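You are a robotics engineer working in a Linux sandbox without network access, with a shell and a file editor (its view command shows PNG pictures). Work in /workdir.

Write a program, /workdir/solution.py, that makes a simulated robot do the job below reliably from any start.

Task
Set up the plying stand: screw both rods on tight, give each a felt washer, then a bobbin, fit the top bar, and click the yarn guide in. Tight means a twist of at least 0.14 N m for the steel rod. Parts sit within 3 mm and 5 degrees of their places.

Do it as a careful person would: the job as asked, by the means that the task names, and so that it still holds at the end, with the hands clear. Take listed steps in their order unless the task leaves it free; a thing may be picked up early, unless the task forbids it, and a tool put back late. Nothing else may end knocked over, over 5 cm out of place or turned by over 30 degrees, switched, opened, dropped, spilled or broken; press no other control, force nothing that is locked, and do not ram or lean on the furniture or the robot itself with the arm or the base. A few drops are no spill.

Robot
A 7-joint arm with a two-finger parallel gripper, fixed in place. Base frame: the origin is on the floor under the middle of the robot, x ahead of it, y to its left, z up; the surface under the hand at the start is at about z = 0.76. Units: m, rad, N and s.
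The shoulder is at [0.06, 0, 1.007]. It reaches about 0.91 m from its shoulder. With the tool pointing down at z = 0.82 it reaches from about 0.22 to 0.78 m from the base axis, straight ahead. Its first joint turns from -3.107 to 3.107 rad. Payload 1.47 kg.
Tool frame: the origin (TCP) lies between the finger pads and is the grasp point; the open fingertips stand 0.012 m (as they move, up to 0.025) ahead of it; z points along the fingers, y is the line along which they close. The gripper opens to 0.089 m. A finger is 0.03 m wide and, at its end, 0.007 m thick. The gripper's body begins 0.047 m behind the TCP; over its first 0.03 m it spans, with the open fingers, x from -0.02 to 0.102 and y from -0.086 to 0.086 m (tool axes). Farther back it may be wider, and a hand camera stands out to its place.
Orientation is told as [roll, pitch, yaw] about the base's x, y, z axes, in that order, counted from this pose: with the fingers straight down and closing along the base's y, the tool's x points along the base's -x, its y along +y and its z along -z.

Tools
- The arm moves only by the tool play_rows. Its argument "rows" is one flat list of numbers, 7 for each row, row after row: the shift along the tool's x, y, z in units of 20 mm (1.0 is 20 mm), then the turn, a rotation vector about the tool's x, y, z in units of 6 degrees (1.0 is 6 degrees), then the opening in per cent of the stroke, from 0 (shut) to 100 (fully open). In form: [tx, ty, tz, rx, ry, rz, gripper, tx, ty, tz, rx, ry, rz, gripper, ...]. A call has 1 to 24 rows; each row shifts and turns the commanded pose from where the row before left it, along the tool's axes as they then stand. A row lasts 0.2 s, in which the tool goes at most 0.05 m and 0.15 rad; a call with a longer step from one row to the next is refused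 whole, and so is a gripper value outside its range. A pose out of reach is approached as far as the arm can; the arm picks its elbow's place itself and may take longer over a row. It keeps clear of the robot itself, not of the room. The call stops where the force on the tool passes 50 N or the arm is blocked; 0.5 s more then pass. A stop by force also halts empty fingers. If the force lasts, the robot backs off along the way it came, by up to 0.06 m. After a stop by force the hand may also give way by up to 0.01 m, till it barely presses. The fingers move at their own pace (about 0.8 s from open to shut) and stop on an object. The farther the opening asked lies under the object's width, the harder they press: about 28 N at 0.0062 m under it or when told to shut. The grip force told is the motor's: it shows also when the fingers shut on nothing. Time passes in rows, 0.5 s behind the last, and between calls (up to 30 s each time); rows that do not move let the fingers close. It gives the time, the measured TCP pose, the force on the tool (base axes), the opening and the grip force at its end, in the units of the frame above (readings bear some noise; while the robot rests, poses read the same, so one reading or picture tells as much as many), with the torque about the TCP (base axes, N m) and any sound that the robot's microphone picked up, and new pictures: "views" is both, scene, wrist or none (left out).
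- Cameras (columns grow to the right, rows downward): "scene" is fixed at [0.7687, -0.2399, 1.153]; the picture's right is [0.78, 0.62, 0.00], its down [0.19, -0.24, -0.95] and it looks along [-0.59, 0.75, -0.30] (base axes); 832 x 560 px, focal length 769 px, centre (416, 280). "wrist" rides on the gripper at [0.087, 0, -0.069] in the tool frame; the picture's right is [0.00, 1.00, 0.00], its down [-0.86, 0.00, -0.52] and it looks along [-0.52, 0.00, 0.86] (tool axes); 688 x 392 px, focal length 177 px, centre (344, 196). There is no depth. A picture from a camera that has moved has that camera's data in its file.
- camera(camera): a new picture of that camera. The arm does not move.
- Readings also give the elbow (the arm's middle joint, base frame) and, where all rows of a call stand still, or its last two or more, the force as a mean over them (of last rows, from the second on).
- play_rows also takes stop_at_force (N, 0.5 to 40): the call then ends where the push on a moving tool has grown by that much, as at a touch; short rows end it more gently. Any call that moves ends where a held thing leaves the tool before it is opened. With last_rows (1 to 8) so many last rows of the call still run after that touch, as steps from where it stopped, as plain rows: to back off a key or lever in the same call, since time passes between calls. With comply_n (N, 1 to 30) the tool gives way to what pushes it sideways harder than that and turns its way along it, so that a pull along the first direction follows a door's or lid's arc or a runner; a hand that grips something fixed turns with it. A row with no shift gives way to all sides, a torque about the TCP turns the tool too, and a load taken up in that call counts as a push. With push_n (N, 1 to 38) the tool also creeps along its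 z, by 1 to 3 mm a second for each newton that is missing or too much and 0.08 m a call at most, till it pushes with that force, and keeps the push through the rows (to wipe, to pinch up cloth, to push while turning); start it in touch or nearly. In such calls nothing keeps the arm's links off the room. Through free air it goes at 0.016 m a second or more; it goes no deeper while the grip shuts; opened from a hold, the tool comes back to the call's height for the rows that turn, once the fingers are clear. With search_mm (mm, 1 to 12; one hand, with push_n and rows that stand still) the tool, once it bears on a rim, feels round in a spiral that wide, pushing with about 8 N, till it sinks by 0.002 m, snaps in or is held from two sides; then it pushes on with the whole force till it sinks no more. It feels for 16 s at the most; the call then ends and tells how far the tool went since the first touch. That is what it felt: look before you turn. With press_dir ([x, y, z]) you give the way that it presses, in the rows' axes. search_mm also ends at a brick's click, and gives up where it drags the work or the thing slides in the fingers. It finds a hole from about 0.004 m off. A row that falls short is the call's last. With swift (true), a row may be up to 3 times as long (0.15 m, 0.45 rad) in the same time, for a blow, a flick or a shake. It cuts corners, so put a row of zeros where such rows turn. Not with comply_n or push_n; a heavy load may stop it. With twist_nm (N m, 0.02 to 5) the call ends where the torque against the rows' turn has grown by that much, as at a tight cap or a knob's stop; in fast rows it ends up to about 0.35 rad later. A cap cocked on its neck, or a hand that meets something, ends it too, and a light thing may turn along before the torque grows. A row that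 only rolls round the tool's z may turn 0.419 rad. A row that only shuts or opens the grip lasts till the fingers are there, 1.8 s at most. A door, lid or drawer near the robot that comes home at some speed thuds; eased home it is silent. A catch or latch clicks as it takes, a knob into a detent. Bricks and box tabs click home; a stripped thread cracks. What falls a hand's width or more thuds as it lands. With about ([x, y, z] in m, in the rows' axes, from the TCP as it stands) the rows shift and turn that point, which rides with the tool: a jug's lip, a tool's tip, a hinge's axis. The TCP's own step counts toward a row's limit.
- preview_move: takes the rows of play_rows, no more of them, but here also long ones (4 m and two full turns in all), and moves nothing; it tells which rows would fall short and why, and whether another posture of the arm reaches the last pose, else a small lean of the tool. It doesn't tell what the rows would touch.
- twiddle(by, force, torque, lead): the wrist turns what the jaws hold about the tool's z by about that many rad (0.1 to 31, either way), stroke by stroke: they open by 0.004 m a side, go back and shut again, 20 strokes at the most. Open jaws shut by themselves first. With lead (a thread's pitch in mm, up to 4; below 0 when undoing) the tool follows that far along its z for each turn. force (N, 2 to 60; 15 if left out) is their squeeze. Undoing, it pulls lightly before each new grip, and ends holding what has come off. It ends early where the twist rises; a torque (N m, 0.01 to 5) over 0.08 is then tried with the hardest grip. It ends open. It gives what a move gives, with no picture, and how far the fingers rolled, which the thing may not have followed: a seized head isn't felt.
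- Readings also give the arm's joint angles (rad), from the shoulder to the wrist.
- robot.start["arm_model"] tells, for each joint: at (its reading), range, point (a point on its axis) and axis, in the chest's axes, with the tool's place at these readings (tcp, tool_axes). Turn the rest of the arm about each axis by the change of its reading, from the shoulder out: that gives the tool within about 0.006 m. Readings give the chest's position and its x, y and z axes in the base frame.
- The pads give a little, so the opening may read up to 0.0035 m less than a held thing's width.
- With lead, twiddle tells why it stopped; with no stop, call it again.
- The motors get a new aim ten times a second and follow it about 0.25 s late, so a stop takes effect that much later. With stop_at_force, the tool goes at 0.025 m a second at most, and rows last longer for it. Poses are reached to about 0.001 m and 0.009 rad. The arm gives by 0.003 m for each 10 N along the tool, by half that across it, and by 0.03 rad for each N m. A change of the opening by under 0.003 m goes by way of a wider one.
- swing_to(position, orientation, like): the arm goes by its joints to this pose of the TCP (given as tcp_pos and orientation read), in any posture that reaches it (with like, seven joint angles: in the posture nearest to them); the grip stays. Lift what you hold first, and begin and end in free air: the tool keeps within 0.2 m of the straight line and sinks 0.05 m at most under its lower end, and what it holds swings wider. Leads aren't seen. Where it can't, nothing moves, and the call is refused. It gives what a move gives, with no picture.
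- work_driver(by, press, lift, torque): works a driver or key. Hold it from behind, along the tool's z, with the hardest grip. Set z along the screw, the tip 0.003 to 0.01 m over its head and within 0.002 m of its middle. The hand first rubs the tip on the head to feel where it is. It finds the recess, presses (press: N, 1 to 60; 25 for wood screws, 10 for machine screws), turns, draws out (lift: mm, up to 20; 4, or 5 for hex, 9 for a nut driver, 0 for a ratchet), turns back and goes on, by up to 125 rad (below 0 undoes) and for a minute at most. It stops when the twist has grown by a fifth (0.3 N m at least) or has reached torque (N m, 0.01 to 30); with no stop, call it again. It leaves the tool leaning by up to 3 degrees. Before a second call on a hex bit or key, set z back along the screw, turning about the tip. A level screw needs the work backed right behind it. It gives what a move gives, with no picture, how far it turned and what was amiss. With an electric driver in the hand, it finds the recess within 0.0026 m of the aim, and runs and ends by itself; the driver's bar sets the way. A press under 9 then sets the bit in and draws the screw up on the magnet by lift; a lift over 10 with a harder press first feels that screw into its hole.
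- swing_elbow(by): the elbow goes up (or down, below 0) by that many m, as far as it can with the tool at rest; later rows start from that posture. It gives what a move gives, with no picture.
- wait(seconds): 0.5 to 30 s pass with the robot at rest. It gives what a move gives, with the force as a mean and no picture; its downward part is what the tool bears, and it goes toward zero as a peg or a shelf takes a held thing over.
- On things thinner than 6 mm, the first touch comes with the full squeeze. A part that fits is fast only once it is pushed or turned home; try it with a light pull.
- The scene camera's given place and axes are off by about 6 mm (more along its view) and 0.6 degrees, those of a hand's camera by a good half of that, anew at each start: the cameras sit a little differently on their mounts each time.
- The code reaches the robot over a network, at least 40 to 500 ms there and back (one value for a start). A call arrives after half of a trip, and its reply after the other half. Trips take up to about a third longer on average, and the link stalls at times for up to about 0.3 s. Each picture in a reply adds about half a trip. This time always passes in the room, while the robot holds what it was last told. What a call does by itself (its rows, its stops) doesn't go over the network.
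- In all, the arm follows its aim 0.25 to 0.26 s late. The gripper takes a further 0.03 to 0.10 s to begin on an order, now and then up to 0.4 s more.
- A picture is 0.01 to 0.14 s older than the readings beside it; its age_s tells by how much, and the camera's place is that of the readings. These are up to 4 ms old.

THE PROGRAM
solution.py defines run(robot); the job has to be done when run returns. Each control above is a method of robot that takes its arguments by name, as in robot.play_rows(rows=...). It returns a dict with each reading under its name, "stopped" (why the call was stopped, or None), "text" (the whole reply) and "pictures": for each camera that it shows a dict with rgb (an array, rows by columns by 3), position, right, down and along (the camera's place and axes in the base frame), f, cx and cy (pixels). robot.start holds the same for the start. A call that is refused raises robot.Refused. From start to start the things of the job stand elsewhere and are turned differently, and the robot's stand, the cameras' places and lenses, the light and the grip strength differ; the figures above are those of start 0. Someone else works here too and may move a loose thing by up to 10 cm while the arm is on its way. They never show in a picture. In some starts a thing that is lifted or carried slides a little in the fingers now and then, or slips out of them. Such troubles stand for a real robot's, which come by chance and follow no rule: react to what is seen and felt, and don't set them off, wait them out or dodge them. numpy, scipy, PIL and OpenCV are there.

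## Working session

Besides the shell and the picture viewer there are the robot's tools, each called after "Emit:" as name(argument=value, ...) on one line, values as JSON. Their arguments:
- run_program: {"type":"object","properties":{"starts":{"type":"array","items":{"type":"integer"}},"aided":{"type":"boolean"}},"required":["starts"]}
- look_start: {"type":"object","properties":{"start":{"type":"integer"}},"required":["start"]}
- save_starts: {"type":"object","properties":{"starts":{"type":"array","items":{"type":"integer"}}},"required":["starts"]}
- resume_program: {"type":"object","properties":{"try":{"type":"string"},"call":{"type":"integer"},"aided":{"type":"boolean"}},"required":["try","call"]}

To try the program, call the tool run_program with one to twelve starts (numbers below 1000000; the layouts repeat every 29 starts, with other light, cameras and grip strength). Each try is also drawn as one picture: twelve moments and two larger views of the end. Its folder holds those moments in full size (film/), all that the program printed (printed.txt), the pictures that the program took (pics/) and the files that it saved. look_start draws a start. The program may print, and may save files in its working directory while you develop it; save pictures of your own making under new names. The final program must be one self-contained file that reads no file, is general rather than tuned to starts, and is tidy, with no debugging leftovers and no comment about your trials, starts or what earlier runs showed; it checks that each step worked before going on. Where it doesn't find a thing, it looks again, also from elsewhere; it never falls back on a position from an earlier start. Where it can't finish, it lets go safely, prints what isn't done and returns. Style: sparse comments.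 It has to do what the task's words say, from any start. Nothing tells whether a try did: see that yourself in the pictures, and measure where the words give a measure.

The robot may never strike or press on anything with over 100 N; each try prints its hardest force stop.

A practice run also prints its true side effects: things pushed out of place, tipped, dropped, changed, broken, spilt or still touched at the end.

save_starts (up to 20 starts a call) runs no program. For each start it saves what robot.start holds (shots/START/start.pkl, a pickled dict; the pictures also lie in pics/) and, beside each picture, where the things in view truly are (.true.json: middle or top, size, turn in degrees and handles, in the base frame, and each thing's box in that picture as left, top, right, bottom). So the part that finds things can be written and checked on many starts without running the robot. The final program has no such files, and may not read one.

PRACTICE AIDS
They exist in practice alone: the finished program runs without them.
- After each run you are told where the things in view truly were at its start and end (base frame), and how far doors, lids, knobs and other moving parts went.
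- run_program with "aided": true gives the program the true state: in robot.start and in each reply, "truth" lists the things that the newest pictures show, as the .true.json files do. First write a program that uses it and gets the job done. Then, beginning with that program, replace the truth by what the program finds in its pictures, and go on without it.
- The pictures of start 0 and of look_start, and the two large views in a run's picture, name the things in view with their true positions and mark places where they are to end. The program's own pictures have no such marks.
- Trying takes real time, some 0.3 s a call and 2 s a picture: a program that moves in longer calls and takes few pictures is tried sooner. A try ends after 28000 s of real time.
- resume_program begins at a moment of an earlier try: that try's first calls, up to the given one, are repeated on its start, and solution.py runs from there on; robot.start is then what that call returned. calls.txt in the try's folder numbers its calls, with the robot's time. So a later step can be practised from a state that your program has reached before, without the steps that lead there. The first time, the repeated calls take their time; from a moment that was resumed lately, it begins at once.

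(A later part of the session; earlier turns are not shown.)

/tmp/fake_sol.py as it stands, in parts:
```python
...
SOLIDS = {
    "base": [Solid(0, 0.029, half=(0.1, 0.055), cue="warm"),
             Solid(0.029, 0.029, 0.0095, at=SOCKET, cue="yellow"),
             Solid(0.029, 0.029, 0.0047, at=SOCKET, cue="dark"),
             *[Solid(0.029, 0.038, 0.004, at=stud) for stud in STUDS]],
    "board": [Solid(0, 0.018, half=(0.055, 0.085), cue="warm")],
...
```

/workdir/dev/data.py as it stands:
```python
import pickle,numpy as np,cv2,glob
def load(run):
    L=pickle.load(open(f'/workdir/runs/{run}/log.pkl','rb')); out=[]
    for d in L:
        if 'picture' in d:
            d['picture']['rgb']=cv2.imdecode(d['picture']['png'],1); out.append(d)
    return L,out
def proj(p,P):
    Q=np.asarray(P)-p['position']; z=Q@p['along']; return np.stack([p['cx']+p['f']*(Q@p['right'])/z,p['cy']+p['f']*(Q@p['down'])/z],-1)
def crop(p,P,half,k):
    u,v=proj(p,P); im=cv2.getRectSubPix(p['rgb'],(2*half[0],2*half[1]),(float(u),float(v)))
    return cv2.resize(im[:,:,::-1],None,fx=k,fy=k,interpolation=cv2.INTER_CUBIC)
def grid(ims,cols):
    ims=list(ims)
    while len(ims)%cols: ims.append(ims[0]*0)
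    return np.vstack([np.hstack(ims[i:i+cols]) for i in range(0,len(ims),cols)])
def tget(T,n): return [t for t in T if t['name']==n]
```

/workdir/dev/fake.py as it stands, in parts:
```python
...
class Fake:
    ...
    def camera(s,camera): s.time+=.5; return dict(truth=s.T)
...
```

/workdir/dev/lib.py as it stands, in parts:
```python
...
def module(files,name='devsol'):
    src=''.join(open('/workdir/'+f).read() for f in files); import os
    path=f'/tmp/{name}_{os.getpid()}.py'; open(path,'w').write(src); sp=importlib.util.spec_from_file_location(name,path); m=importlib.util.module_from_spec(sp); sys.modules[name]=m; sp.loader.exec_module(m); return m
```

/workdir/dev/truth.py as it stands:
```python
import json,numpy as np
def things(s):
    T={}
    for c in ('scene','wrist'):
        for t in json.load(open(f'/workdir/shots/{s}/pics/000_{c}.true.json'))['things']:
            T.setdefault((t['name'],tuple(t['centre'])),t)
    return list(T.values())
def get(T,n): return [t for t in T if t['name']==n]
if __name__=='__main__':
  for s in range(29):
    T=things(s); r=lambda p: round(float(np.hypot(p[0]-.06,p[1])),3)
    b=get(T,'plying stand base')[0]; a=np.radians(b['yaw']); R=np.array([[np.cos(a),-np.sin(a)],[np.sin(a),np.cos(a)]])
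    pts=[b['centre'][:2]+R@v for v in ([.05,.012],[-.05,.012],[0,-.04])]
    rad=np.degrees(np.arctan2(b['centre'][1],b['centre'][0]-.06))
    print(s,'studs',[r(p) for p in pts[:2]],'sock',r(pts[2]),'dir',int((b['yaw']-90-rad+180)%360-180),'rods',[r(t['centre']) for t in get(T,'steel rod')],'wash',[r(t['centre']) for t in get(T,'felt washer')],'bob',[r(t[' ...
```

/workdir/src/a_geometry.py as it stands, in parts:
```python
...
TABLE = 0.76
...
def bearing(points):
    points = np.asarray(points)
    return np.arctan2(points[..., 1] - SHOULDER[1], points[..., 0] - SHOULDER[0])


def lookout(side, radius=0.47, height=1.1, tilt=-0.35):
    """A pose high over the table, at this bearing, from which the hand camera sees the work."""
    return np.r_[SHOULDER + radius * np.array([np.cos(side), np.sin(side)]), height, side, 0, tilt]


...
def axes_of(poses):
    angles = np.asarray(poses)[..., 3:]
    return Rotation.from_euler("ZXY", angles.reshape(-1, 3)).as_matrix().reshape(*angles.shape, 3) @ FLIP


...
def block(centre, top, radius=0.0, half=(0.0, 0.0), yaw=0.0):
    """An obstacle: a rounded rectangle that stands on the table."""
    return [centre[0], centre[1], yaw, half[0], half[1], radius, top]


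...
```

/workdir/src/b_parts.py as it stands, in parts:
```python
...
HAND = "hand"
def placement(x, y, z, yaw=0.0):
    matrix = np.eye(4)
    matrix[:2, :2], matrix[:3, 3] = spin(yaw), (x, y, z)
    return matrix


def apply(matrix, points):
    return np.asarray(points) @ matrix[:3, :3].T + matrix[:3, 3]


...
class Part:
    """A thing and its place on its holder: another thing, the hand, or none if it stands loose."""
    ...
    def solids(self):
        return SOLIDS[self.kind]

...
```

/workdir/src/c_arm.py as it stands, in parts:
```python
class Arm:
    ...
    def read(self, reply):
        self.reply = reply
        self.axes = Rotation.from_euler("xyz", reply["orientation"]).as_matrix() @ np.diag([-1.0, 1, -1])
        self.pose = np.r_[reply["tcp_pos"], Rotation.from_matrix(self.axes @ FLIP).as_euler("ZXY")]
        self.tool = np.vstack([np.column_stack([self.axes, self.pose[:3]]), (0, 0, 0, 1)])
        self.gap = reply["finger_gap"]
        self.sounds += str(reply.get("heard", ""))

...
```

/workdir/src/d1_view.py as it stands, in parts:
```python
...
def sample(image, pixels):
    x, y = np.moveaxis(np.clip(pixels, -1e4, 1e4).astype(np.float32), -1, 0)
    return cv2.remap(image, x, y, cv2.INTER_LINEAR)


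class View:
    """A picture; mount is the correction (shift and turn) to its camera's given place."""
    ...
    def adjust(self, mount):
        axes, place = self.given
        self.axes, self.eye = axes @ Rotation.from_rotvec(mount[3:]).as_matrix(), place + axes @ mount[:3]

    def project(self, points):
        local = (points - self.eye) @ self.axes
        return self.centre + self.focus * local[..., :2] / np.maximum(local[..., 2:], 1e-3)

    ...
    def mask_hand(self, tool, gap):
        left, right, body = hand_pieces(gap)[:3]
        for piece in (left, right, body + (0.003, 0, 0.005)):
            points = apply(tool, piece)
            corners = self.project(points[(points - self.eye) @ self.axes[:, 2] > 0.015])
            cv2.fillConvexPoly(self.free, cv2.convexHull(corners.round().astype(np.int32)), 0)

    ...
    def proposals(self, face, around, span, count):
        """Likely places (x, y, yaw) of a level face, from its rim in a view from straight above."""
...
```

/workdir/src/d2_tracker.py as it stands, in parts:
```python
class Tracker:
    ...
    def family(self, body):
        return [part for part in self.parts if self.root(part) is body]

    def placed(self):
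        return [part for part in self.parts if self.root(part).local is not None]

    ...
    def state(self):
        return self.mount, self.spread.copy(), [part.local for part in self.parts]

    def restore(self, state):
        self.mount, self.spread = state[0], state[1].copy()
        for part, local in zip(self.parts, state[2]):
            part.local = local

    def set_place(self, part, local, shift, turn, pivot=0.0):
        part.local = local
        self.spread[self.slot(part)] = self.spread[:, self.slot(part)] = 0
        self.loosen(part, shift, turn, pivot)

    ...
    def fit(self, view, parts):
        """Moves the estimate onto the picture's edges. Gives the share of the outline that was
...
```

```bash
cd /workdir && cat dev/lay.py; cat shots/0/*.true.json 2>/dev/null | head -c 3500; ls shots/0 shots/0/pics; ls runs/013_start0 | head -30
```

```text
import sys,pickle,numpy as np,cv2
sys.path.insert(0,'dev')
from truth import *
tiles=[]
for s in range(29):
    T=things(s); d=pickle.load(open(f'shots/{s}/start.pkl','rb'))
    im=np.full((330,330,3),255,np.uint8); k=300
    px=lambda p:(int(30+k*(p[0]+0.0)),int(300-k*(p[1]+0.0)))
    cv2.circle(im,px([0.06,0]),int(0.72*k),(200,200,200),1); cv2.circle(im,px([0.06,0]),4,(0,0,0),-1)
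    col={'plying stand base':(20,60,130),'parts board':(100,200,230),'felt washer':(0,0,255),'plying bobbin':(160,0,160),'top bar':(0,160,0),'steel rod':(0,0,0),'yarn guide':(0,128,255)}
    for t in [t for t in T if 'yaw' in t]:
        c=np.array(t['centre'][:2]); a=np.radians(t['yaw']); R=np.array([[np.cos(a),-np.sin(a)],[np.sin(a),np.cos(a)]])
        P=[px(c+R@(np.array(v)*t['size'][:2]/2)) for v in ([1,1],[1,-1],[-1,-1],[-1,1])]
        cv2.polylines(im,[np.array(P)],True,col.get(t['name'],(255,150,0)),1)
        if t['name']=='plying stand base': cv2.circle(im,px(c+R@[0,-.036]),2,(0,0,0),-1)
    cv2.drawMarker(im,px(d['tcp_pos']),(0,0,255),0,8); cv2.putText(im,str(s),(4,14),0,.5,(0,0,0))
    sc=d['pictures']['scene']; p=np.array(sc['position']); cv2.line(im,px(p),px(p+np.array(sc['along'])*.3),(0,200,200))
    tiles.append(im)
    w=d['pictures']['wrist']
    if s<6: print(s,w['f'],w['rgb'].shape,w['position'],w['along'],sc['f'],sc['rgb'].shape, [k for k in w])
tiles.append(im*0)
cv2.imwrite('v/a.png',np.vstack([np.hstack(tiles[i:i+6]) for i in range(0,30,6)]))
print(sorted({round(pickle.load(open(f'shots/{s}/start.pkl','rb'))['pictures']['wrist']['f']) for s in range(29)}))
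print({t['name'] for s in range(29) for t in things(s)})
shots/0:
pics
start.pkl

shots/0/pics:
000_scene.json
000_scene.png
000_scene.true.json
000_wrist.json
000_wrist.png
000_wrist.true.json
calls.txt
film
film.png
log.pkl
pics
printed.txt
solution.py
trace.txt
```

View /workdir/start0/pics/000_scene.png

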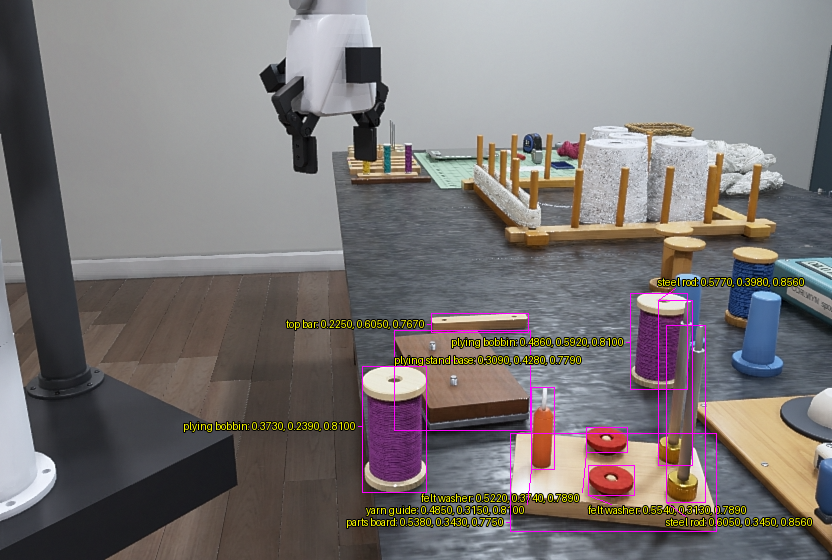

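```bash
cd /workdir && cat dev/truth.py && python3 - <<'E'
import sys; sys.path[:0]=['dev']
from data import *
ims=[]
for r in ('013_start0','013_start11','013_start21'):
    L,P=load(r)
    ims+=[P[i]['picture']['rgb'][:,:,::-1] for i in (0,1)]
    print(r,len(P),[ (d['n'],d['stack'][-3:]) for d in P[:8]])
    print([ (t['name'],t.get('size')) for t in P[1]['truth']])
cv2.imwrite('v/a.png',grid(ims,2))
E
ls runs
```

```text
import json,numpy as np
def things(s):
    T={}
    for c in ('scene','wrist'):
        for t in json.load(open(f'/workdir/shots/{s}/pics/000_{c}.true.json'))['things']:
            T.setdefault((t['name'],tuple(t['centre'])),t)
    return list(T.values())
def get(T,n): return [t for t in T if t['name']==n]
if __name__=='__main__':
  for s in range(29):
    T=things(s); r=lambda p: round(float(np.hypot(p[0]-.06,p[1])),3)
    b=get(T,'plying stand base')[0]; a=np.radians(b['yaw']); R=np.array([[np.cos(a),-np.sin(a)],[np.sin(a),np.cos(a)]])
    pts=[b['centre'][:2]+R@v for v in ([.05,.012],[-.05,.012],[0,-.04])]
    rad=np.degrees(np.arctan2(b['centre'][1],b['centre'][0]-.06))
    print(s,'studs',[r(p) for p in pts[:2]],'sock',r(pts[2]),'dir',int((b['yaw']-90-rad+180)%360-180),'rods',[r(t['centre']) for t in get(T,'steel rod')],'wash',[r(t['centre']) for t in get(T,'felt washer')],'bob',[r(t['centre']) for t in get(T,'plying bobbin')],'bar',r(get(T,'top bar')[0]['centre']))
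013_start0 30 [(2, ['survey', 'snap']), (4, ['survey', 'snap']), (6, ['survey', 'snap']), (10, ['pick', 'look', 'snap']), (13, ['pick', 'look', 'snap']), (20, ['present', 'look', 'snap']), (65, ['tighten', 'look', 'snap']), (90, ['pick', 'look', 'snap'])]
[('plying stand base', [0.2, 0.11, 0.038]), ('felt washer', [0.038, 0.038, 0.006]), ('plying bobbin', [0.058, 0.058, 0.1]), ('felt washer', [0.038, 0.038, 0.006]), ('plying bobbin', [0.058, 0.058, 0.1]), ('top bar', [0.136, 0.022, 0.014]), ('steel rod', [0.025, 0.025, 0.156]), ('steel rod', [0.025, 0.025, 0.156]), ('yarn guide', [0.021, 0.018, 0.092]), ('parts board', [0.11, 0.17, 0.031]), ('ball winder crank', None)]
013_start11 14 [(2, ['survey', 'snap']), (4, ['survey', 'snap']), (6, ['survey', 'snap']), (10, ['pick', 'look', 'snap']), (13, ['pick', 'look', 'snap']), (19, ['present', 'look', 'snap']), (90, ['tighten', 'look', 'snap']), (137, ['pick', 'look', 'snap'])]
[('plying stand base', [0.2, 0.11, 0.038]), ('felt washer', [0.038, 0.038, 0.006]), ('plying bobbin', [0.058, 0.058, 0.1]), ('felt washer', [0.038, 0.038, 0.006]), ('plying bobbin', [0.058, 0.058, 0.1]), ('top bar', [0.136, 0.022, 0.014]), ('steel rod', [0.025, 0.025, 0.156]), ('steel rod', [0.025, 0.025, 0.156]), ('yarn guide', [0.021, 0.018, 0.092]), ('parts board', [0.11, 0.17, 0.031])]
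013_start21 28 [(2, ['survey', 'snap']), (4, ['survey', 'snap']), (6, ['survey', 'snap']), (9, ['pick', 'look', 'snap']), (12, ['pick', 'look', 'snap']), (19, ['present', 'look', 'snap']), (107, ['tighten', 'look', 'snap']), (204, ['pick', 'look', 'snap'])]
[('plying stand base', [0.2, 0.11, 0.038]), ('felt washer', [0.038, 0.038, 0.006]), ('plying bobbin', [0.058, 0.058, 0.1]), ('felt washer', [0.038, 0.038, 0.006]), ('plying bobbin', [0.058, 0.058, 0.1]), ('top bar', [0.136, 0.022, 0.014]), ('steel rod', [0.025, 0.025, 0.156]), ('steel rod', [0.025, 0.025, 0.156]), ('yarn guide', [0.021, 0.018, 0.092]), ('parts board', [0.11, 0.17, 0.031])]
002_start1
004_start0
005_start0
006_start0
007_start0
008_start0
009_start0
010_start0
011_start0
011_start1
011_start11
011_start15
011_start19
011_start21
011_start25
011_start26
011_start28
011_start3
011_start4
011_start6
012_start1
012_start14
012_start2
012_start20
012_start5
012_start7
013_start0
013_start11
013_start13
013_start14
013_start15
013_start18
013_start2
013_start21
013_start22
013_start25
013_start27
013_start8
```

View /workdir/v/a.png

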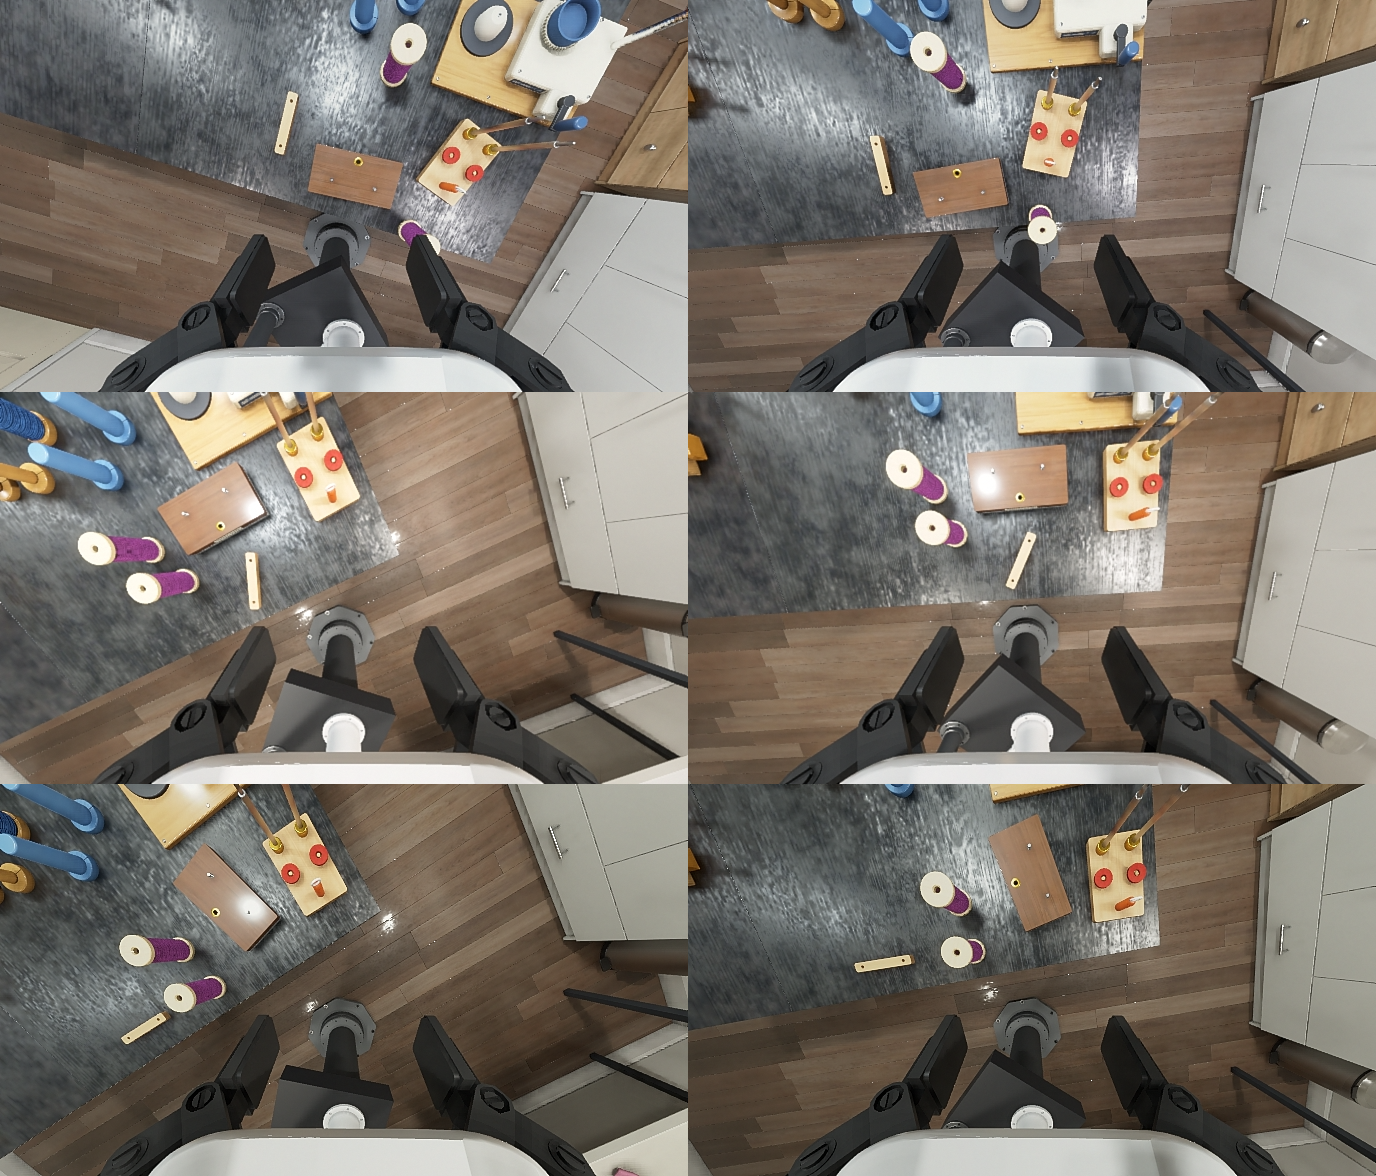

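```bash
cd /workdir && python3 - <<'E'
import json
d=json.load(open('shots/0/pics/000_scene.true.json'))
print({k:(v if k!='things' else len(v)) for k,v in d.items()})
for t in d['things']: print({k:v for k,v in t.items() if k!='box'})
E
grep -n -i -A3 'guide' runs/011_start0/solution.py | sed -n 1,90p
```

```text
{'time_s': 0.0, 'things': 10}
{'name': 'plying stand base', 'centre': [0.309, 0.428, 0.779], 'size': [0.2, 0.11, 0.038], 'yaw': 140.0, 'tilt': 0, 'foot_top_z': [0.76, 0.798]}
{'name': 'felt washer', 'centre': [0.522, 0.374, 0.789], 'size': [0.038, 0.038, 0.006], 'yaw': -62.0, 'tilt': 0, 'foot_top_z': [0.786, 0.792]}
{'name': 'plying bobbin', 'centre': [0.373, 0.239, 0.81], 'size': [0.058, 0.058, 0.1], 'yaw': -178.0, 'tilt': 0, 'foot_top_z': [0.76, 0.86]}
{'name': 'felt washer', 'centre': [0.554, 0.313, 0.789], 'size': [0.038, 0.038, 0.006], 'yaw': -62.0, 'tilt': 0, 'foot_top_z': [0.786, 0.792]}
{'name': 'plying bobbin', 'centre': [0.486, 0.592, 0.81], 'size': [0.058, 0.058, 0.1], 'yaw': -112.0, 'tilt': 0, 'foot_top_z': [0.76, 0.86]}
{'name': 'top bar', 'centre': [0.225, 0.605, 0.767], 'size': [0.136, 0.022, 0.014], 'yaw': -135.0, 'tilt': 0, 'foot_top_z': [0.76, 0.774]}
{'name': 'steel rod', 'centre': [0.577, 0.398, 0.856], 'size': [0.025, 0.025, 0.156], 'yaw': -62.0, 'tilt': 0, 'foot_top_z': [0.778, 0.934]}
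{'name': 'steel rod', 'centre': [0.605, 0.345, 0.856], 'size': [0.025, 0.025, 0.156], 'yaw': -62.0, 'tilt': 0, 'foot_top_z': [0.778, 0.934]}
{'name': 'yarn guide', 'centre': [0.485, 0.315, 0.81], 'size': [0.021, 0.018, 0.092], 'yaw': -62.0, 'tilt': 0, 'foot_top_z': [0.764, 0.856]}
{'name': 'parts board', 'centre': [0.538, 0.343, 0.775], 'size': [0.11, 0.17, 0.031], 'yaw': -62.0, 'tilt': 0, 'foot_top_z': [0.76, 0.791]}
1:"""Set up the plying stand: rods, felt washers, bobbins, top bar and yarn guide."""
2-from dataclasses import dataclass
3-
4-import cv2
```

```bash
cd /workdir && python3 - <<'E'
import sys; sys.path[:0]=['dev']
from data import *
for r in sorted(glob.glob('runs/01[123]*')):
    L,P=load(r[5:])
    g0=[t for d in P[:3] for t in tget(d['truth'],'yarn guide')]; b0=[t for d in P[:3] for t in tget(d['truth'],'parts board')]
    g=tget(P[-1]['truth'],'yarn guide'); b=tget(P[-1]['truth'],'plying stand base')
    if g and b and g0: print(r[5:], 'start rel yaw',g0[0]['yaw']-b0[0]['yaw'],'end',g[0]['yaw']-b[0]['yaw'],g[0]['centre'][2],g[0]['tilt'])
E
```

```text
011_start0 start rel yaw 0.0 end -202.0 0.81 0
011_start1 start rel yaw 0.0 end -176.0 0.81 0
011_start11 start rel yaw 0.0 end 1.0 0.81 0
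011_start15 start rel yaw 0.0 end -16.0 0.81 0
011_start19 start rel yaw 0.0 end -158.0 0.81 0
011_start21 start rel yaw 0.0 end 76.0 0.81 0
011_start25 start rel yaw 0.0 end -82.0 0.81 0
011_start26 start rel yaw 0.0 end -171.0 0.81 0
011_start28 start rel yaw 0.0 end 84.0 0.81 0
011_start3 start rel yaw 0.0 end -97.0 0.81 0
011_start4 start rel yaw 0.0 end -219.0 0.81 0
011_start6 start rel yaw 0.0 end -159.0 0.81 0
012_start1 start rel yaw 0.0 end -153.0 0.821 0
012_start14 start rel yaw 0.0 end -80.0 0.81 0
012_start2 start rel yaw 0.0 end 10.0 0.81 0
012_start20 start rel yaw 0.0 end 201.0 0.821 0
012_start5 start rel yaw 0.0 end -157.0 0.821 0
012_start7 start rel yaw 0.0 end 58.0 0.81 0
013_start0 start rel yaw 0.0 end -180.0 0.821 0
013_start11 start rel yaw 0.0 end 1.0 0.81 0
013_start13 start rel yaw 0.0 end -180.0 0.821 0
013_start14 start rel yaw 0.0 end -180.0 0.821 0
013_start15 start rel yaw 0.0 end -16.0 0.81 0
013_start18 start rel yaw 0.0 end 180.0 0.821 0
013_start2 start rel yaw 0.0 end 8.0 0.821 0
013_start21 start rel yaw 0.0 end 76.0 0.81 0
013_start22 start rel yaw 0.0 end 76.0 0.81 0
013_start25 start rel yaw 0.0 end -179.0 0.821 0
013_start27 start rel yaw 0.0 end -68.0 1.059 38
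013_start8 start rel yaw 0.0 end 0.0 0.821 0
```

```bash
cd /workdir && grep -n -i 'guide' runs/012_start1/solution.py; sed -n '/def pick_options/,/def choose_tilt/p;/def fit_guide/,/def steps/p' runs/012_start1/solution.py; ls runs/013_start0/film; python3 - <<'E'
import sys; sys.path[:0]=['/workdir/dev']
from data import *
ims=[]
for r in ('012_start1','013_start0','013_start27'):
    L,P=load(r)
    for d in [d for d in P if 'fit_guide' in d['stack']][:3]:
        im=d['picture']['rgb'][120:340,234:454,::-1]; ims.append(cv2.resize(im,None,fx=2,fy=2,interpolation=cv2.INTER_CUBIC))
cv2.imwrite('v/a.png',grid(ims,3))
E
```

```text
1:"""Set up the plying stand: rods, felt washers, bobbins, top bar and yarn guide."""
203:    "guide": [Solid(0, 0.014, 0.004), Solid(0.014, 0.071, 0.009, cue="red"), Solid(0.071, 0.092, 0.0105)],
291:    NAMES = dict(base='plying stand base', rod='steel rod', washer='felt washer', bobbin='plying bobbin', bar='top bar', guide='yarn guide', board='parts board')
295:        self.parts = [self.base, self.board, Part('bar'), Part('bobbin'), Part('bobbin'), Part('guide', self.board, (0, -0.06, 0.004))]
371:    "guide": Grasp(0.061, 0.018, 0.034, 0.012, 0.10),
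703:    def fit_guide(self, guide):
707:            poses = self.place_poses("guide", SOCKET, seated, tilt)
708:            return poses, self.merit(poses, GRASPS["guide"].opening, 0.1, (guide,))
710:        if guide.holder is not HAND:
711:            self.pick(guide, (20, -20, 30, -30, -10, 10), lambda tilt: options(tilt)[1].max())
718:            raise Trouble("the guide does not click")
730:                ("the yarn guide", self.fit_guide, scene.of_kind("guide"))]
    def pick_options(self, part, tilt, grasp):
        """The poses in which the part could be taken at this tilt, and their merits."""
        axes, origin = self.scene.frame(part)
        headings, rolls = bearing(origin) + HEADINGS, 0.0
        if part.kind == "bar":
            headings = np.arctan2(axes[1, 0], axes[0, 0]) + np.array([[0], [np.pi]])
            rolls = rad([0, -6, 6, -12, 12])
        poses = pose_for(origin + grasp.height * UP, pad_point(tilt, grasp.width, grasp.depth),
                         headings, tilt, rolls).reshape(-1, 6)
        return poses, self.merit(poses, grasp.opening, grasp.lift, (part, part.holder)) - 2 * np.abs(poses[:, 4])

    def choose_tilt(self, part, tilts, placing):
    def fit_guide(self, guide):
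        scene, seated = self.scene, BASE_TOP - 0.014

        def options(tilt):
            poses = self.place_poses("guide", SOCKET, seated, tilt)
            return poses, self.merit(poses, GRASPS["guide"].opening, 0.1, (guide,))

        if guide.holder is not HAND:
            self.pick(guide, (20, -20, 30, -30, -10, 10), lambda tilt: options(tilt)[1].max())
        poses, merits = options(scene.hold[2])
        self.arm.sounds = ""
        self.insert(SOCKET, BASE_TOP, seated - 0.002, poses[merits.argmax(), 3])
        if "snap" not in self.arm.sounds:
            self.arm.shift(-0.005 * UP, step=0.001, stop_at_force=12)
        if "snap" not in self.arm.sounds:
            raise Trouble("the guide does not click")
        self.release((*SOCKET, seated - TABLE))

    def steps(self):
00_0s.png
01_22s.png
02_49s.png
03_74s.png
04_100s.png
05_126s.png
06_169s.png
07_215s.png
08_270s.png
09_342s.png
10_445s.png
11_533s.png
```

View /workdir/v/a.png

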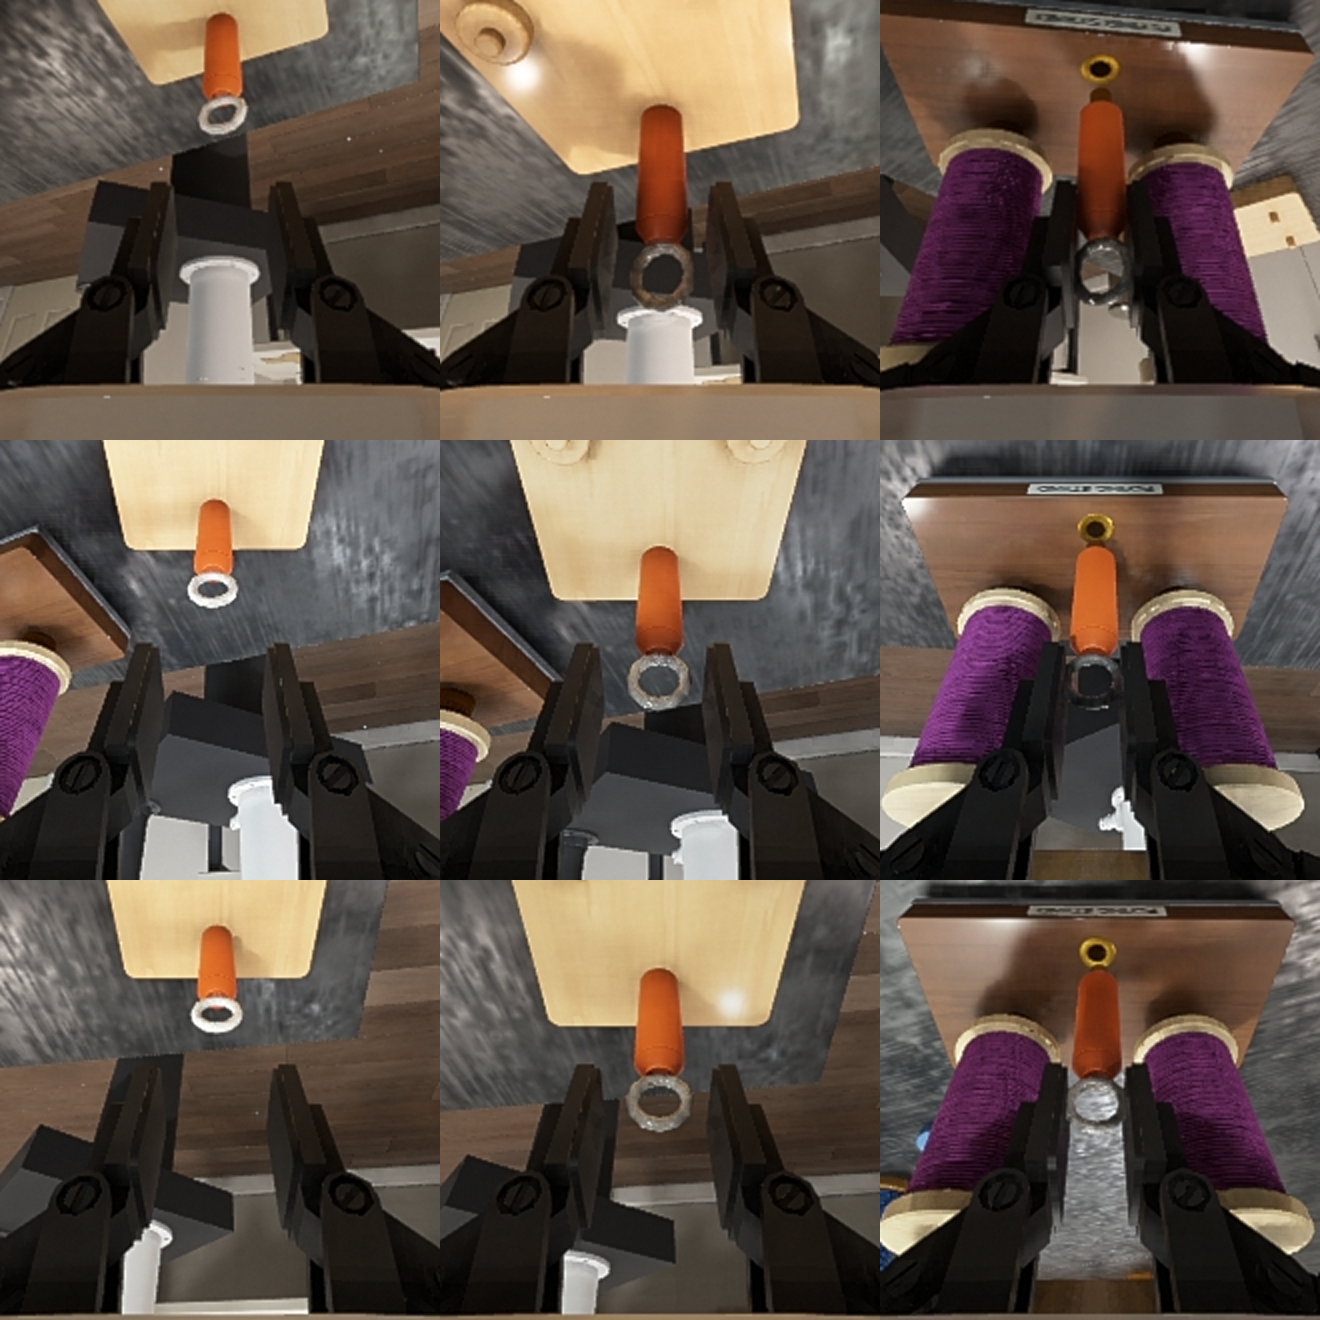

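```bash
cd /workdir && grep -H 'held .* offset' runs/01[23]*/trace.txt | python3 -c "
import sys,re
for l in sys.stdin:
    m=re.search(r'runs/(\S+)/trace.*held (\w+) offset in tool \[(.*)\] tilt (\S+)',l); v=list(map(float,m[3].split()))
    if max(map(abs,v))>1.6 or float(m[4])>1: print(m[1],m[2],v,m[4])
" | uniq | head -70; grep -c 'held .* offset' runs/01[23]*/trace.txt | awk -F: '{s+=$2} END {print s}'
```

```text
012_start1 rod [0.5, -0.2, 3.7] 0
012_start1 washer [-0.5, 0.0, -0.0] 2
012_start2 rod [-15.9, -44.3, 26.8] 0
012_start20 washer [0.0, -0.1, -0.7] 2
012_start20 bar [-0.4, 0.2, -1.9] 0
012_start7 washer [-0.3, -0.2, -0.3] 2
012_start7 washer [-0.1, -0.2, -0.7] 2
013_start0 bar [-0.4, -0.3, 2.1] 0
013_start13 washer [-0.4, -0.3, -1.0] 3
013_start18 washer [1.8, -0.6, -0.9] 2
013_start2 washer [-0.4, 0.6, -0.1] 3
013_start2 bobbin [-6.0, 0.5, 8.3] 3
013_start21 bar [-4.4, -5.1, 31.6] 0
013_start22 rod [0.6, -0.2, 17.7] 0
013_start25 bobbin [-0.9, -0.1, 3.9] 0
013_start27 guide [0.8, 1.0, -0.4] 2
013_start27 guide [0.5, 1.3, -0.5] 3
013_start27 guide [1.6, 1.6, -1.0] 3
013_start27 guide [-0.3, 1.5, 0.0] 3
013_start27 guide [-0.1, 1.2, 0.2] 3
013_start27 guide [1.0, 1.5, 0.5] 4
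013_start27 guide [-0.0, 1.0, -0.1] 4
013_start27 guide [-0.6, 1.2, 0.0] 4
013_start27 guide [-0.2, 1.4, -0.1] 4
013_start27 guide [-0.5, 1.6, -0.0] 4
013_start27 guide [0.7, 1.8, -0.1] 5
013_start27 guide [0.1, 1.3, -0.8] 5
013_start27 guide [1.1, 1.3, 0.3] 6
013_start27 guide [-0.5, 1.4, -0.3] 6
013_start27 guide [0.7, 1.8, -0.2] 6
013_start27 guide [-0.3, 1.0, -0.5] 7
013_start27 guide [0.1, 1.6, 0.1] 8
013_start27 guide [0.8, 1.7, -0.4] 38
137
```

```bash
cd /workdir && cat > src/d3_scene.py <<'E'


BOARD_SEATS = {
    "rod": [(-0.03, 0.06, 0.018), (0.03, 0.06, 0.018)],
    "washer": [(-0.0345, 0, 0.026), (0.0345, 0, 0.026)],
    "guide": [(0, -0.06, 0.004)],
}
PLAY_MM = {"rod": 0.2, "washer": 1.0, "bobbin": 0.7, "bar": 0.4, "guide": 0.4}
SEEN = 0.45


def hold_for(grip, tilt, height):
    """A part's place in the tool frame when it is gripped upright, at this height on it."""
    local = np.eye(4)
    local[:3, :3] = axes_of([0, 0, 0, 0, 0, tilt]).T
    local[:3, 3] = grip - height * local[:3, 2]
    return local


def yaw_of(frame):
    return np.arctan2(frame[1, 0], frame[0, 0])


class Scene(Tracker):
    """Where the parts are, as far as the hand camera has shown it."""

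    def __init__(self, robot, arm):
        self.robot = robot
        self.base, self.board = Part("base"), Part("board")
        kinds = ("bar", "bobbin", "bobbin", "rod", "rod", "washer", "washer", "guide")
        super().__init__(arm, [self.base, self.board, *map(Part, kinds)])
        for kind, seats in BOARD_SEATS.items():
            for part, seat in zip(self.of_kind(kind), seats):
                self.seat(part, self.board, seat)

    @property
    def held(self):
        return next((part for part in self.parts if part.holder is HAND), None)

    def of_kind(self, kind):
        return [part for part in self.parts if part.kind == kind]

    def bodies(self):
        return [part for part in self.placed() if part.holder is None]

    def on_base(self, seat, z):
        return apply(self.frame(self.base), (*seat[:2], z - TABLE))

    def blocks(self, without=()):
        return [block(apply(frame, (*solid.at, 0)), frame[2, 3] + solid.high, solid.radius, solid.half, yaw_of(frame))
                for part in self.placed() if part not in without and part.holder is not HAND
                for frame in [self.frame(part)] for solid in part.solids if solid.high > solid.low]

    def seat(self, part, holder, seat, yaw=0.0):
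        part.holder = holder
        self.set_place(part, placement(*seat, yaw), (PLAY_MM[part.kind], PLAY_MM[part.kind], 0.2), (0, 0, 0))

    def stand(self, part, x, y, yaw):
        part.holder = None
        self.set_place(part, placement(x, y, TABLE, yaw), (3, 3, 0), (0, 0, 0 if part.solids[0].radius else 3))

    def snap(self):
        view = View(self.robot.camera(camera="wrist")["pictures"]["wrist"], self.mount)
        view.mask_hand(self.arm.tool, self.arm.gap)
        return view

    def overlaps(self, body):
        """Whether the body's middle lies inside another's footprint."""
        return any(np.all(np.abs(apply(np.linalg.inv(other.local), body.local[:3, 3])[:2])
                          < np.add(other.solids[0].half, other.solids[0].radius))
                   for other in self.bodies() if other is not body)

    def support(self, views, parts):
        """Fits the parts to the pictures; gives the share of their outline that was found."""
        shares, amounts = np.transpose([self.fit(view, parts) for view in views])
        return shares @ amounts / (amounts.sum() + 10)

    def locate(self, body, views, around, span, least=SEEN):
        """Searches the table for a loose body; True if it was found there."""
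        before, best = self.state(), (least, None)
        flips = (0, np.pi) if body in (self.base, self.board) else (0,)
        tried = []
        for view in views:
            view.adjust(self.mount)
            for x, y, yaw in view.proposals(body.solids[0], around, span, 5):
                if all(np.hypot(x - a, y - b) > 0.008 or abs(np.sin(yaw - c)) > 0.1 for a, b, c in tried):
                    tried.append((x, y, yaw))
        for x, y, yaw in tried:
            for flip in flips:
                self.stand(body, x, y, yaw + flip)
                if not self.overlaps(body):
                    score = self.support(views, self.family(body))
                    self.debug.append((score, *body.local[:2, 3], yaw_of(body.local)))
                    if score > best[0]:
                        best = score, self.state()
                self.restore(before)
        self.restore(best[1] or before)
        return best[1] is not None
E
cat > dev/det1.py <<'E'
import sys; sys.path[:0]=['/workdir/dev']
from data import *; from lib import module; import time,types
m=module(['src/a_geometry.py','src/b_parts.py','src/d1_view.py','src/d2_tracker.py','src/d3_scene.py'])
NAMES=dict(base='plying stand base', rod='steel rod', washer='felt washer', bobbin='plying bobbin', bar='top bar', guide='yarn guide', board='parts board')
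def tool(d):
    T=np.eye(4); T[:3,:3]=m.axes_of(d['pose']); T[:3,3]=d['pose'][:3]; return T
for run in sys.argv[1:]:
    L,P=load(run); P=P[:3]; arm=types.SimpleNamespace(tool=tool(P[-1])); sc=m.Scene(None,arm); t0=time.time()
    views=[]
    for d in P: v=m.View(d['picture']); v.mask_hand(tool(d),d['gap']); views.append(v)
    T=sum([d['truth'] for d in P],[]); side=m.bearing(P[1]['pose']); around=m.lookout(side,.55)[:2]; out=[]
    for b in [sc.board,sc.base]+sc.of_kind('bobbin')+sc.of_kind('bar'):
        sc.debug=[]; ok=sc.locate(b,views,around,.42)
        ts=tget(T,NAMES[b.kind]); per=180 if b.kind=='bar' else 360
        def good(c): return any(np.hypot(c[1]-t['centre'][0],c[2]-t['centre'][1])<.008 and (b.kind=='bobbin' or abs((np.degrees(c[3])-t['yaw']+per/2)%per-per/2)<5) for t in ts)
        g=max([c[0] for c in sc.debug if good(c)],default=0); f=max([c[0] for c in sc.debug if not good(c)],default=0)
        out.append('%s %.2f/%.2f%s'%(b.kind[:3],g,f,'' if g>f and g>.45 else '!!'))
    print(run,*out,'%.0fs'%(time.time()-t0),flush=True)
E
(python3 dev/det1.py 013_start{0,2,8,11,13,14} > /tmp/o1 &  python3 dev/det1.py 013_start{15,18,21,22,25,27} > /tmp/o2; wait; cat /tmp/o1 /tmp/o2)
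```

```text
013_start0 boa 0.79/0.49 bas 0.83/0.53 bob 0.79/0.12 bob 0.76/0.11 bar 0.80/0.33 32s
013_start2 boa 0.78/0.48 bas 0.75/0.51 bob 0.62/0.24 bob 0.56/0.25 bar 0.76/0.31 40s
013_start8 boa 0.80/0.47 bas 0.72/0.47 bob 0.76/0.13 bob 0.66/0.21 bar 0.73/0.31 44s
013_start11 boa 0.75/0.42 bas 0.70/0.47 bob 0.82/0.15 bob 0.76/0.15 bar 0.66/0.32 29s
013_start13 boa 0.78/0.44 bas 0.75/0.47 bob 0.76/0.08 bob 0.75/0.08 bar 0.81/0.26 34s
013_start14 boa 0.76/0.41 bas 0.73/0.48 bob 0.81/0.15 bob 0.77/0.16 bar 0.65/0.30 23s
013_start15 boa 0.80/0.46 bas 0.76/0.49 bob 0.77/0.18 bob 0.75/0.19 bar 0.80/0.34 33s
013_start18 boa 0.75/0.48 bas 0.72/0.46 bob 0.73/0.09 bob 0.64/0.09 bar 0.79/0.31 28s
013_start21 boa 0.79/0.45 bas 0.74/0.59 bob 0.81/0.11 bob 0.75/0.12 bar 0.80/0.38 32s
013_start22 boa 0.74/0.42 bas 0.66/0.45 bob 0.77/0.12 bob 0.73/0.13 bar 0.00/0.31!! 36s
013_start25 boa 0.75/0.46 bas 0.72/0.46 bob 0.78/0.11 bob 0.75/0.10 bar 0.75/0.32 27s
013_start27 boa 0.78/0.47 bas 0.72/0.46 bob 0.72/0.09 bob 0.71/0.11 bar 0.80/0.30 40s
```

```bash
cd /workdir && OMP_NUM_THREADS=1 python3 -m cProfile -s tottime dev/det1.py 013_start22 | head -22; python3 - <<'E'
import sys; sys.path[:0]=['/workdir/dev']
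from data import *
L,P=load('013_start22'); print(tget(P[1]['truth'],'top bar'))
cv2.imwrite('v/a.png',grid([d['picture']['rgb'][:,:,::-1] for d in P[:3]],2))
E
```

```text
013_start22 boa 0.74/0.42 bas 0.66/0.45 bob 0.77/0.12 bob 0.73/0.13 bar 0.00/0.31!! 12s
         3128997 function calls (3087095 primitive calls) in 12.736 seconds

   Ordered by: internal time

   ncalls  tottime  percall  cumtime  percall filename:lineno(function)
      411    3.766    0.009    3.766    0.009 {matchTemplate}
      198    0.947    0.005    7.134    0.036 devsol_3789.py:509(fit)
     9865    0.741    0.000    1.528    0.000 devsol_3789.py:245(hides)
    77328    0.552    0.000    0.552    0.000 {method 'reduce' of 'numpy.ufunc' objects}
     2670    0.486    0.000    1.085    0.000 devsol_3789.py:227(outline)
      590    0.449    0.001    4.250    0.007 devsol_3789.py:474(marks)
     2352    0.292    0.000    0.331    0.000 _linalg.py:382(solve)
     2584    0.286    0.000    1.186    0.000 devsol_3789.py:361(crossings)
     2685    0.272    0.000    0.416    0.000 devsol_3789.py:209(rim)
     2384    0.163    0.000    0.163    0.000 devsol_3789.py:342(project)
    22547    0.163    0.000    0.167    0.000 devsol_3789.py:284(apply)
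     8372    0.157    0.000    0.157    0.000 {remap}
    27393    0.156    0.000    0.436    0.000 _linalg.py:2623(norm)
    55804    0.146    0.000    0.219    0.000 numeric.py:1420(normalize_axis_tuple)
       13    0.142    0.011    0.142    0.011 {imdecode}
     2367    0.121    0.000    0.121    0.000 {method 'argmax' of 'numpy.ndarray' objects}
[{'name': 'top bar', 'centre': [0.155, 0.608, 0.767], 'size': [0.136, 0.022, 0.014], 'yaw': 98.0, 'tilt': 0, 'foot_top_z': [0.76, 0.774]}]
```

View /workdir/v/a.png

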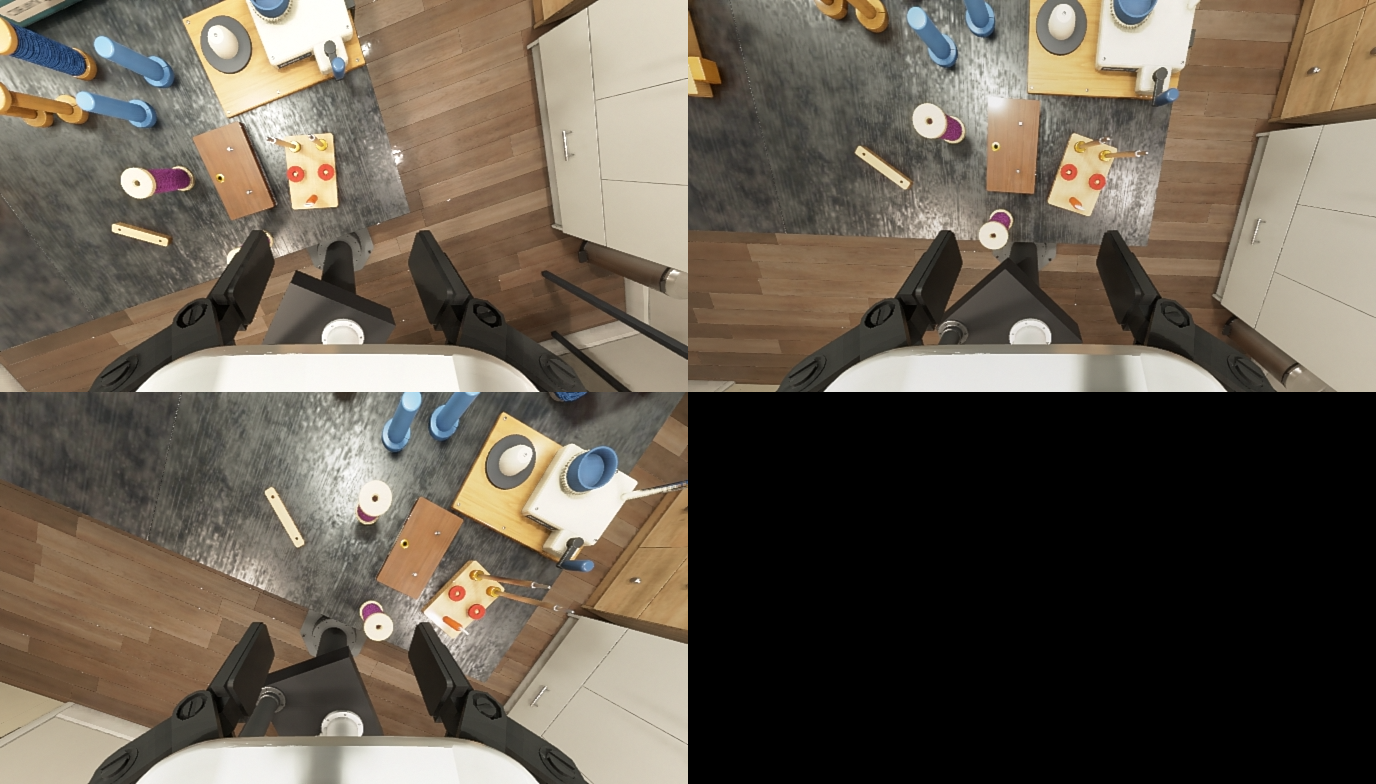

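```bash
cd /workdir && export OMP_NUM_THREADS=1 && python3 - <<'E'
import sys; sys.argv=['x']; exec(open('dev/det1.py').read())
L,P=load('013_start22')
side=m.bearing(P[1]['pose']); around=m.lookout(side,.55)[:2]; print(around)
for d in P[:3]:
    v=m.View(d['picture']); v.mask_hand(tool(d),d['gap'])
    print(np.round(v.proposals(m.SOLIDS['bar'][0],around,.42,5),3))
E
```

```text
[0.43468732 0.40262813]
[[0.681 0.493 0.838]
 [0.615 0.589 0.768]
 [0.174 0.607 1.676]
 [0.378 0.817 1.676]
 [0.756 0.31  0.349]]
[[0.675 0.478 0.838]
 [0.558 0.289 2.234]
 [0.675 0.367 1.955]
 [0.582 0.256 2.374]
 [0.585 0.559 0.838]]
[[0.597 0.247 2.513]
 [0.696 0.499 0.698]
 [0.63  0.223 2.513]
 [0.699 0.574 2.374]
 [0.609 0.586 0.698]]
```

```bash
cd /workdir && export OMP_NUM_THREADS=1 && python3 - <<'E'
import sys; sys.argv=['x']; exec(open('dev/det1.py').read())
L,P=load('013_start22'); ims=[]
for d in P[:3]:
    v=m.View(d['picture']); t=np.arange(-.1,.1,.0005)
    g=np.stack(np.broadcast_arrays(.155+t,.608+t[:,None],.774),-1); im=m.sample(v.image,v.project(g))
    ims+=[im.clip(0,255).astype(np.uint8)[:,:,::-1]]; print(im[200,170:230:3].round().astype(int).tolist())
for im in ims[:3]: ims.append(np.dstack([(3*(im[...,2].astype(int)-im[...,0])+60).clip(0,255).astype(np.uint8)]*3))
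cv2.imwrite('v/a.png',grid(ims,3))
E
```

```text
[[107, 98, 84], [145, 138, 121], [207, 202, 186], [239, 236, 218], [240, 236, 216], [239, 234, 211], [235, 230, 207], [233, 229, 205], [234, 229, 205], [234, 230, 205], [235, 230, 206], [235, 231, 207], [236, 232, 209], [238, 234, 212], [240, 237, 215], [240, 235, 212], [235, 225, 199], [205, 188, 158], [164, 141, 105], [147, 119, 82]]
[[124, 113, 97], [176, 167, 148], [211, 203, 183], [218, 211, 188], [215, 209, 184], [212, 206, 181], [211, 205, 179], [211, 205, 180], [211, 205, 180], [211, 206, 181], [212, 207, 183], [212, 207, 184], [213, 208, 185], [216, 211, 187], [220, 212, 189], [218, 208, 185], [188, 174, 147], [139, 121, 91], [108, 86, 56], [100, 78, 53]]
[[131, 123, 110], [186, 179, 166], [227, 222, 209], [231, 228, 214], [229, 226, 212], [226, 222, 208], [226, 222, 208], [226, 222, 208], [226, 221, 208], [226, 222, 210], [227, 223, 211], [227, 223, 212], [227, 223, 214], [228, 225, 215], [231, 227, 217], [232, 226, 215], [204, 195, 182], [160, 150, 136], [121, 111, 98], [107, 100, 92]]
```

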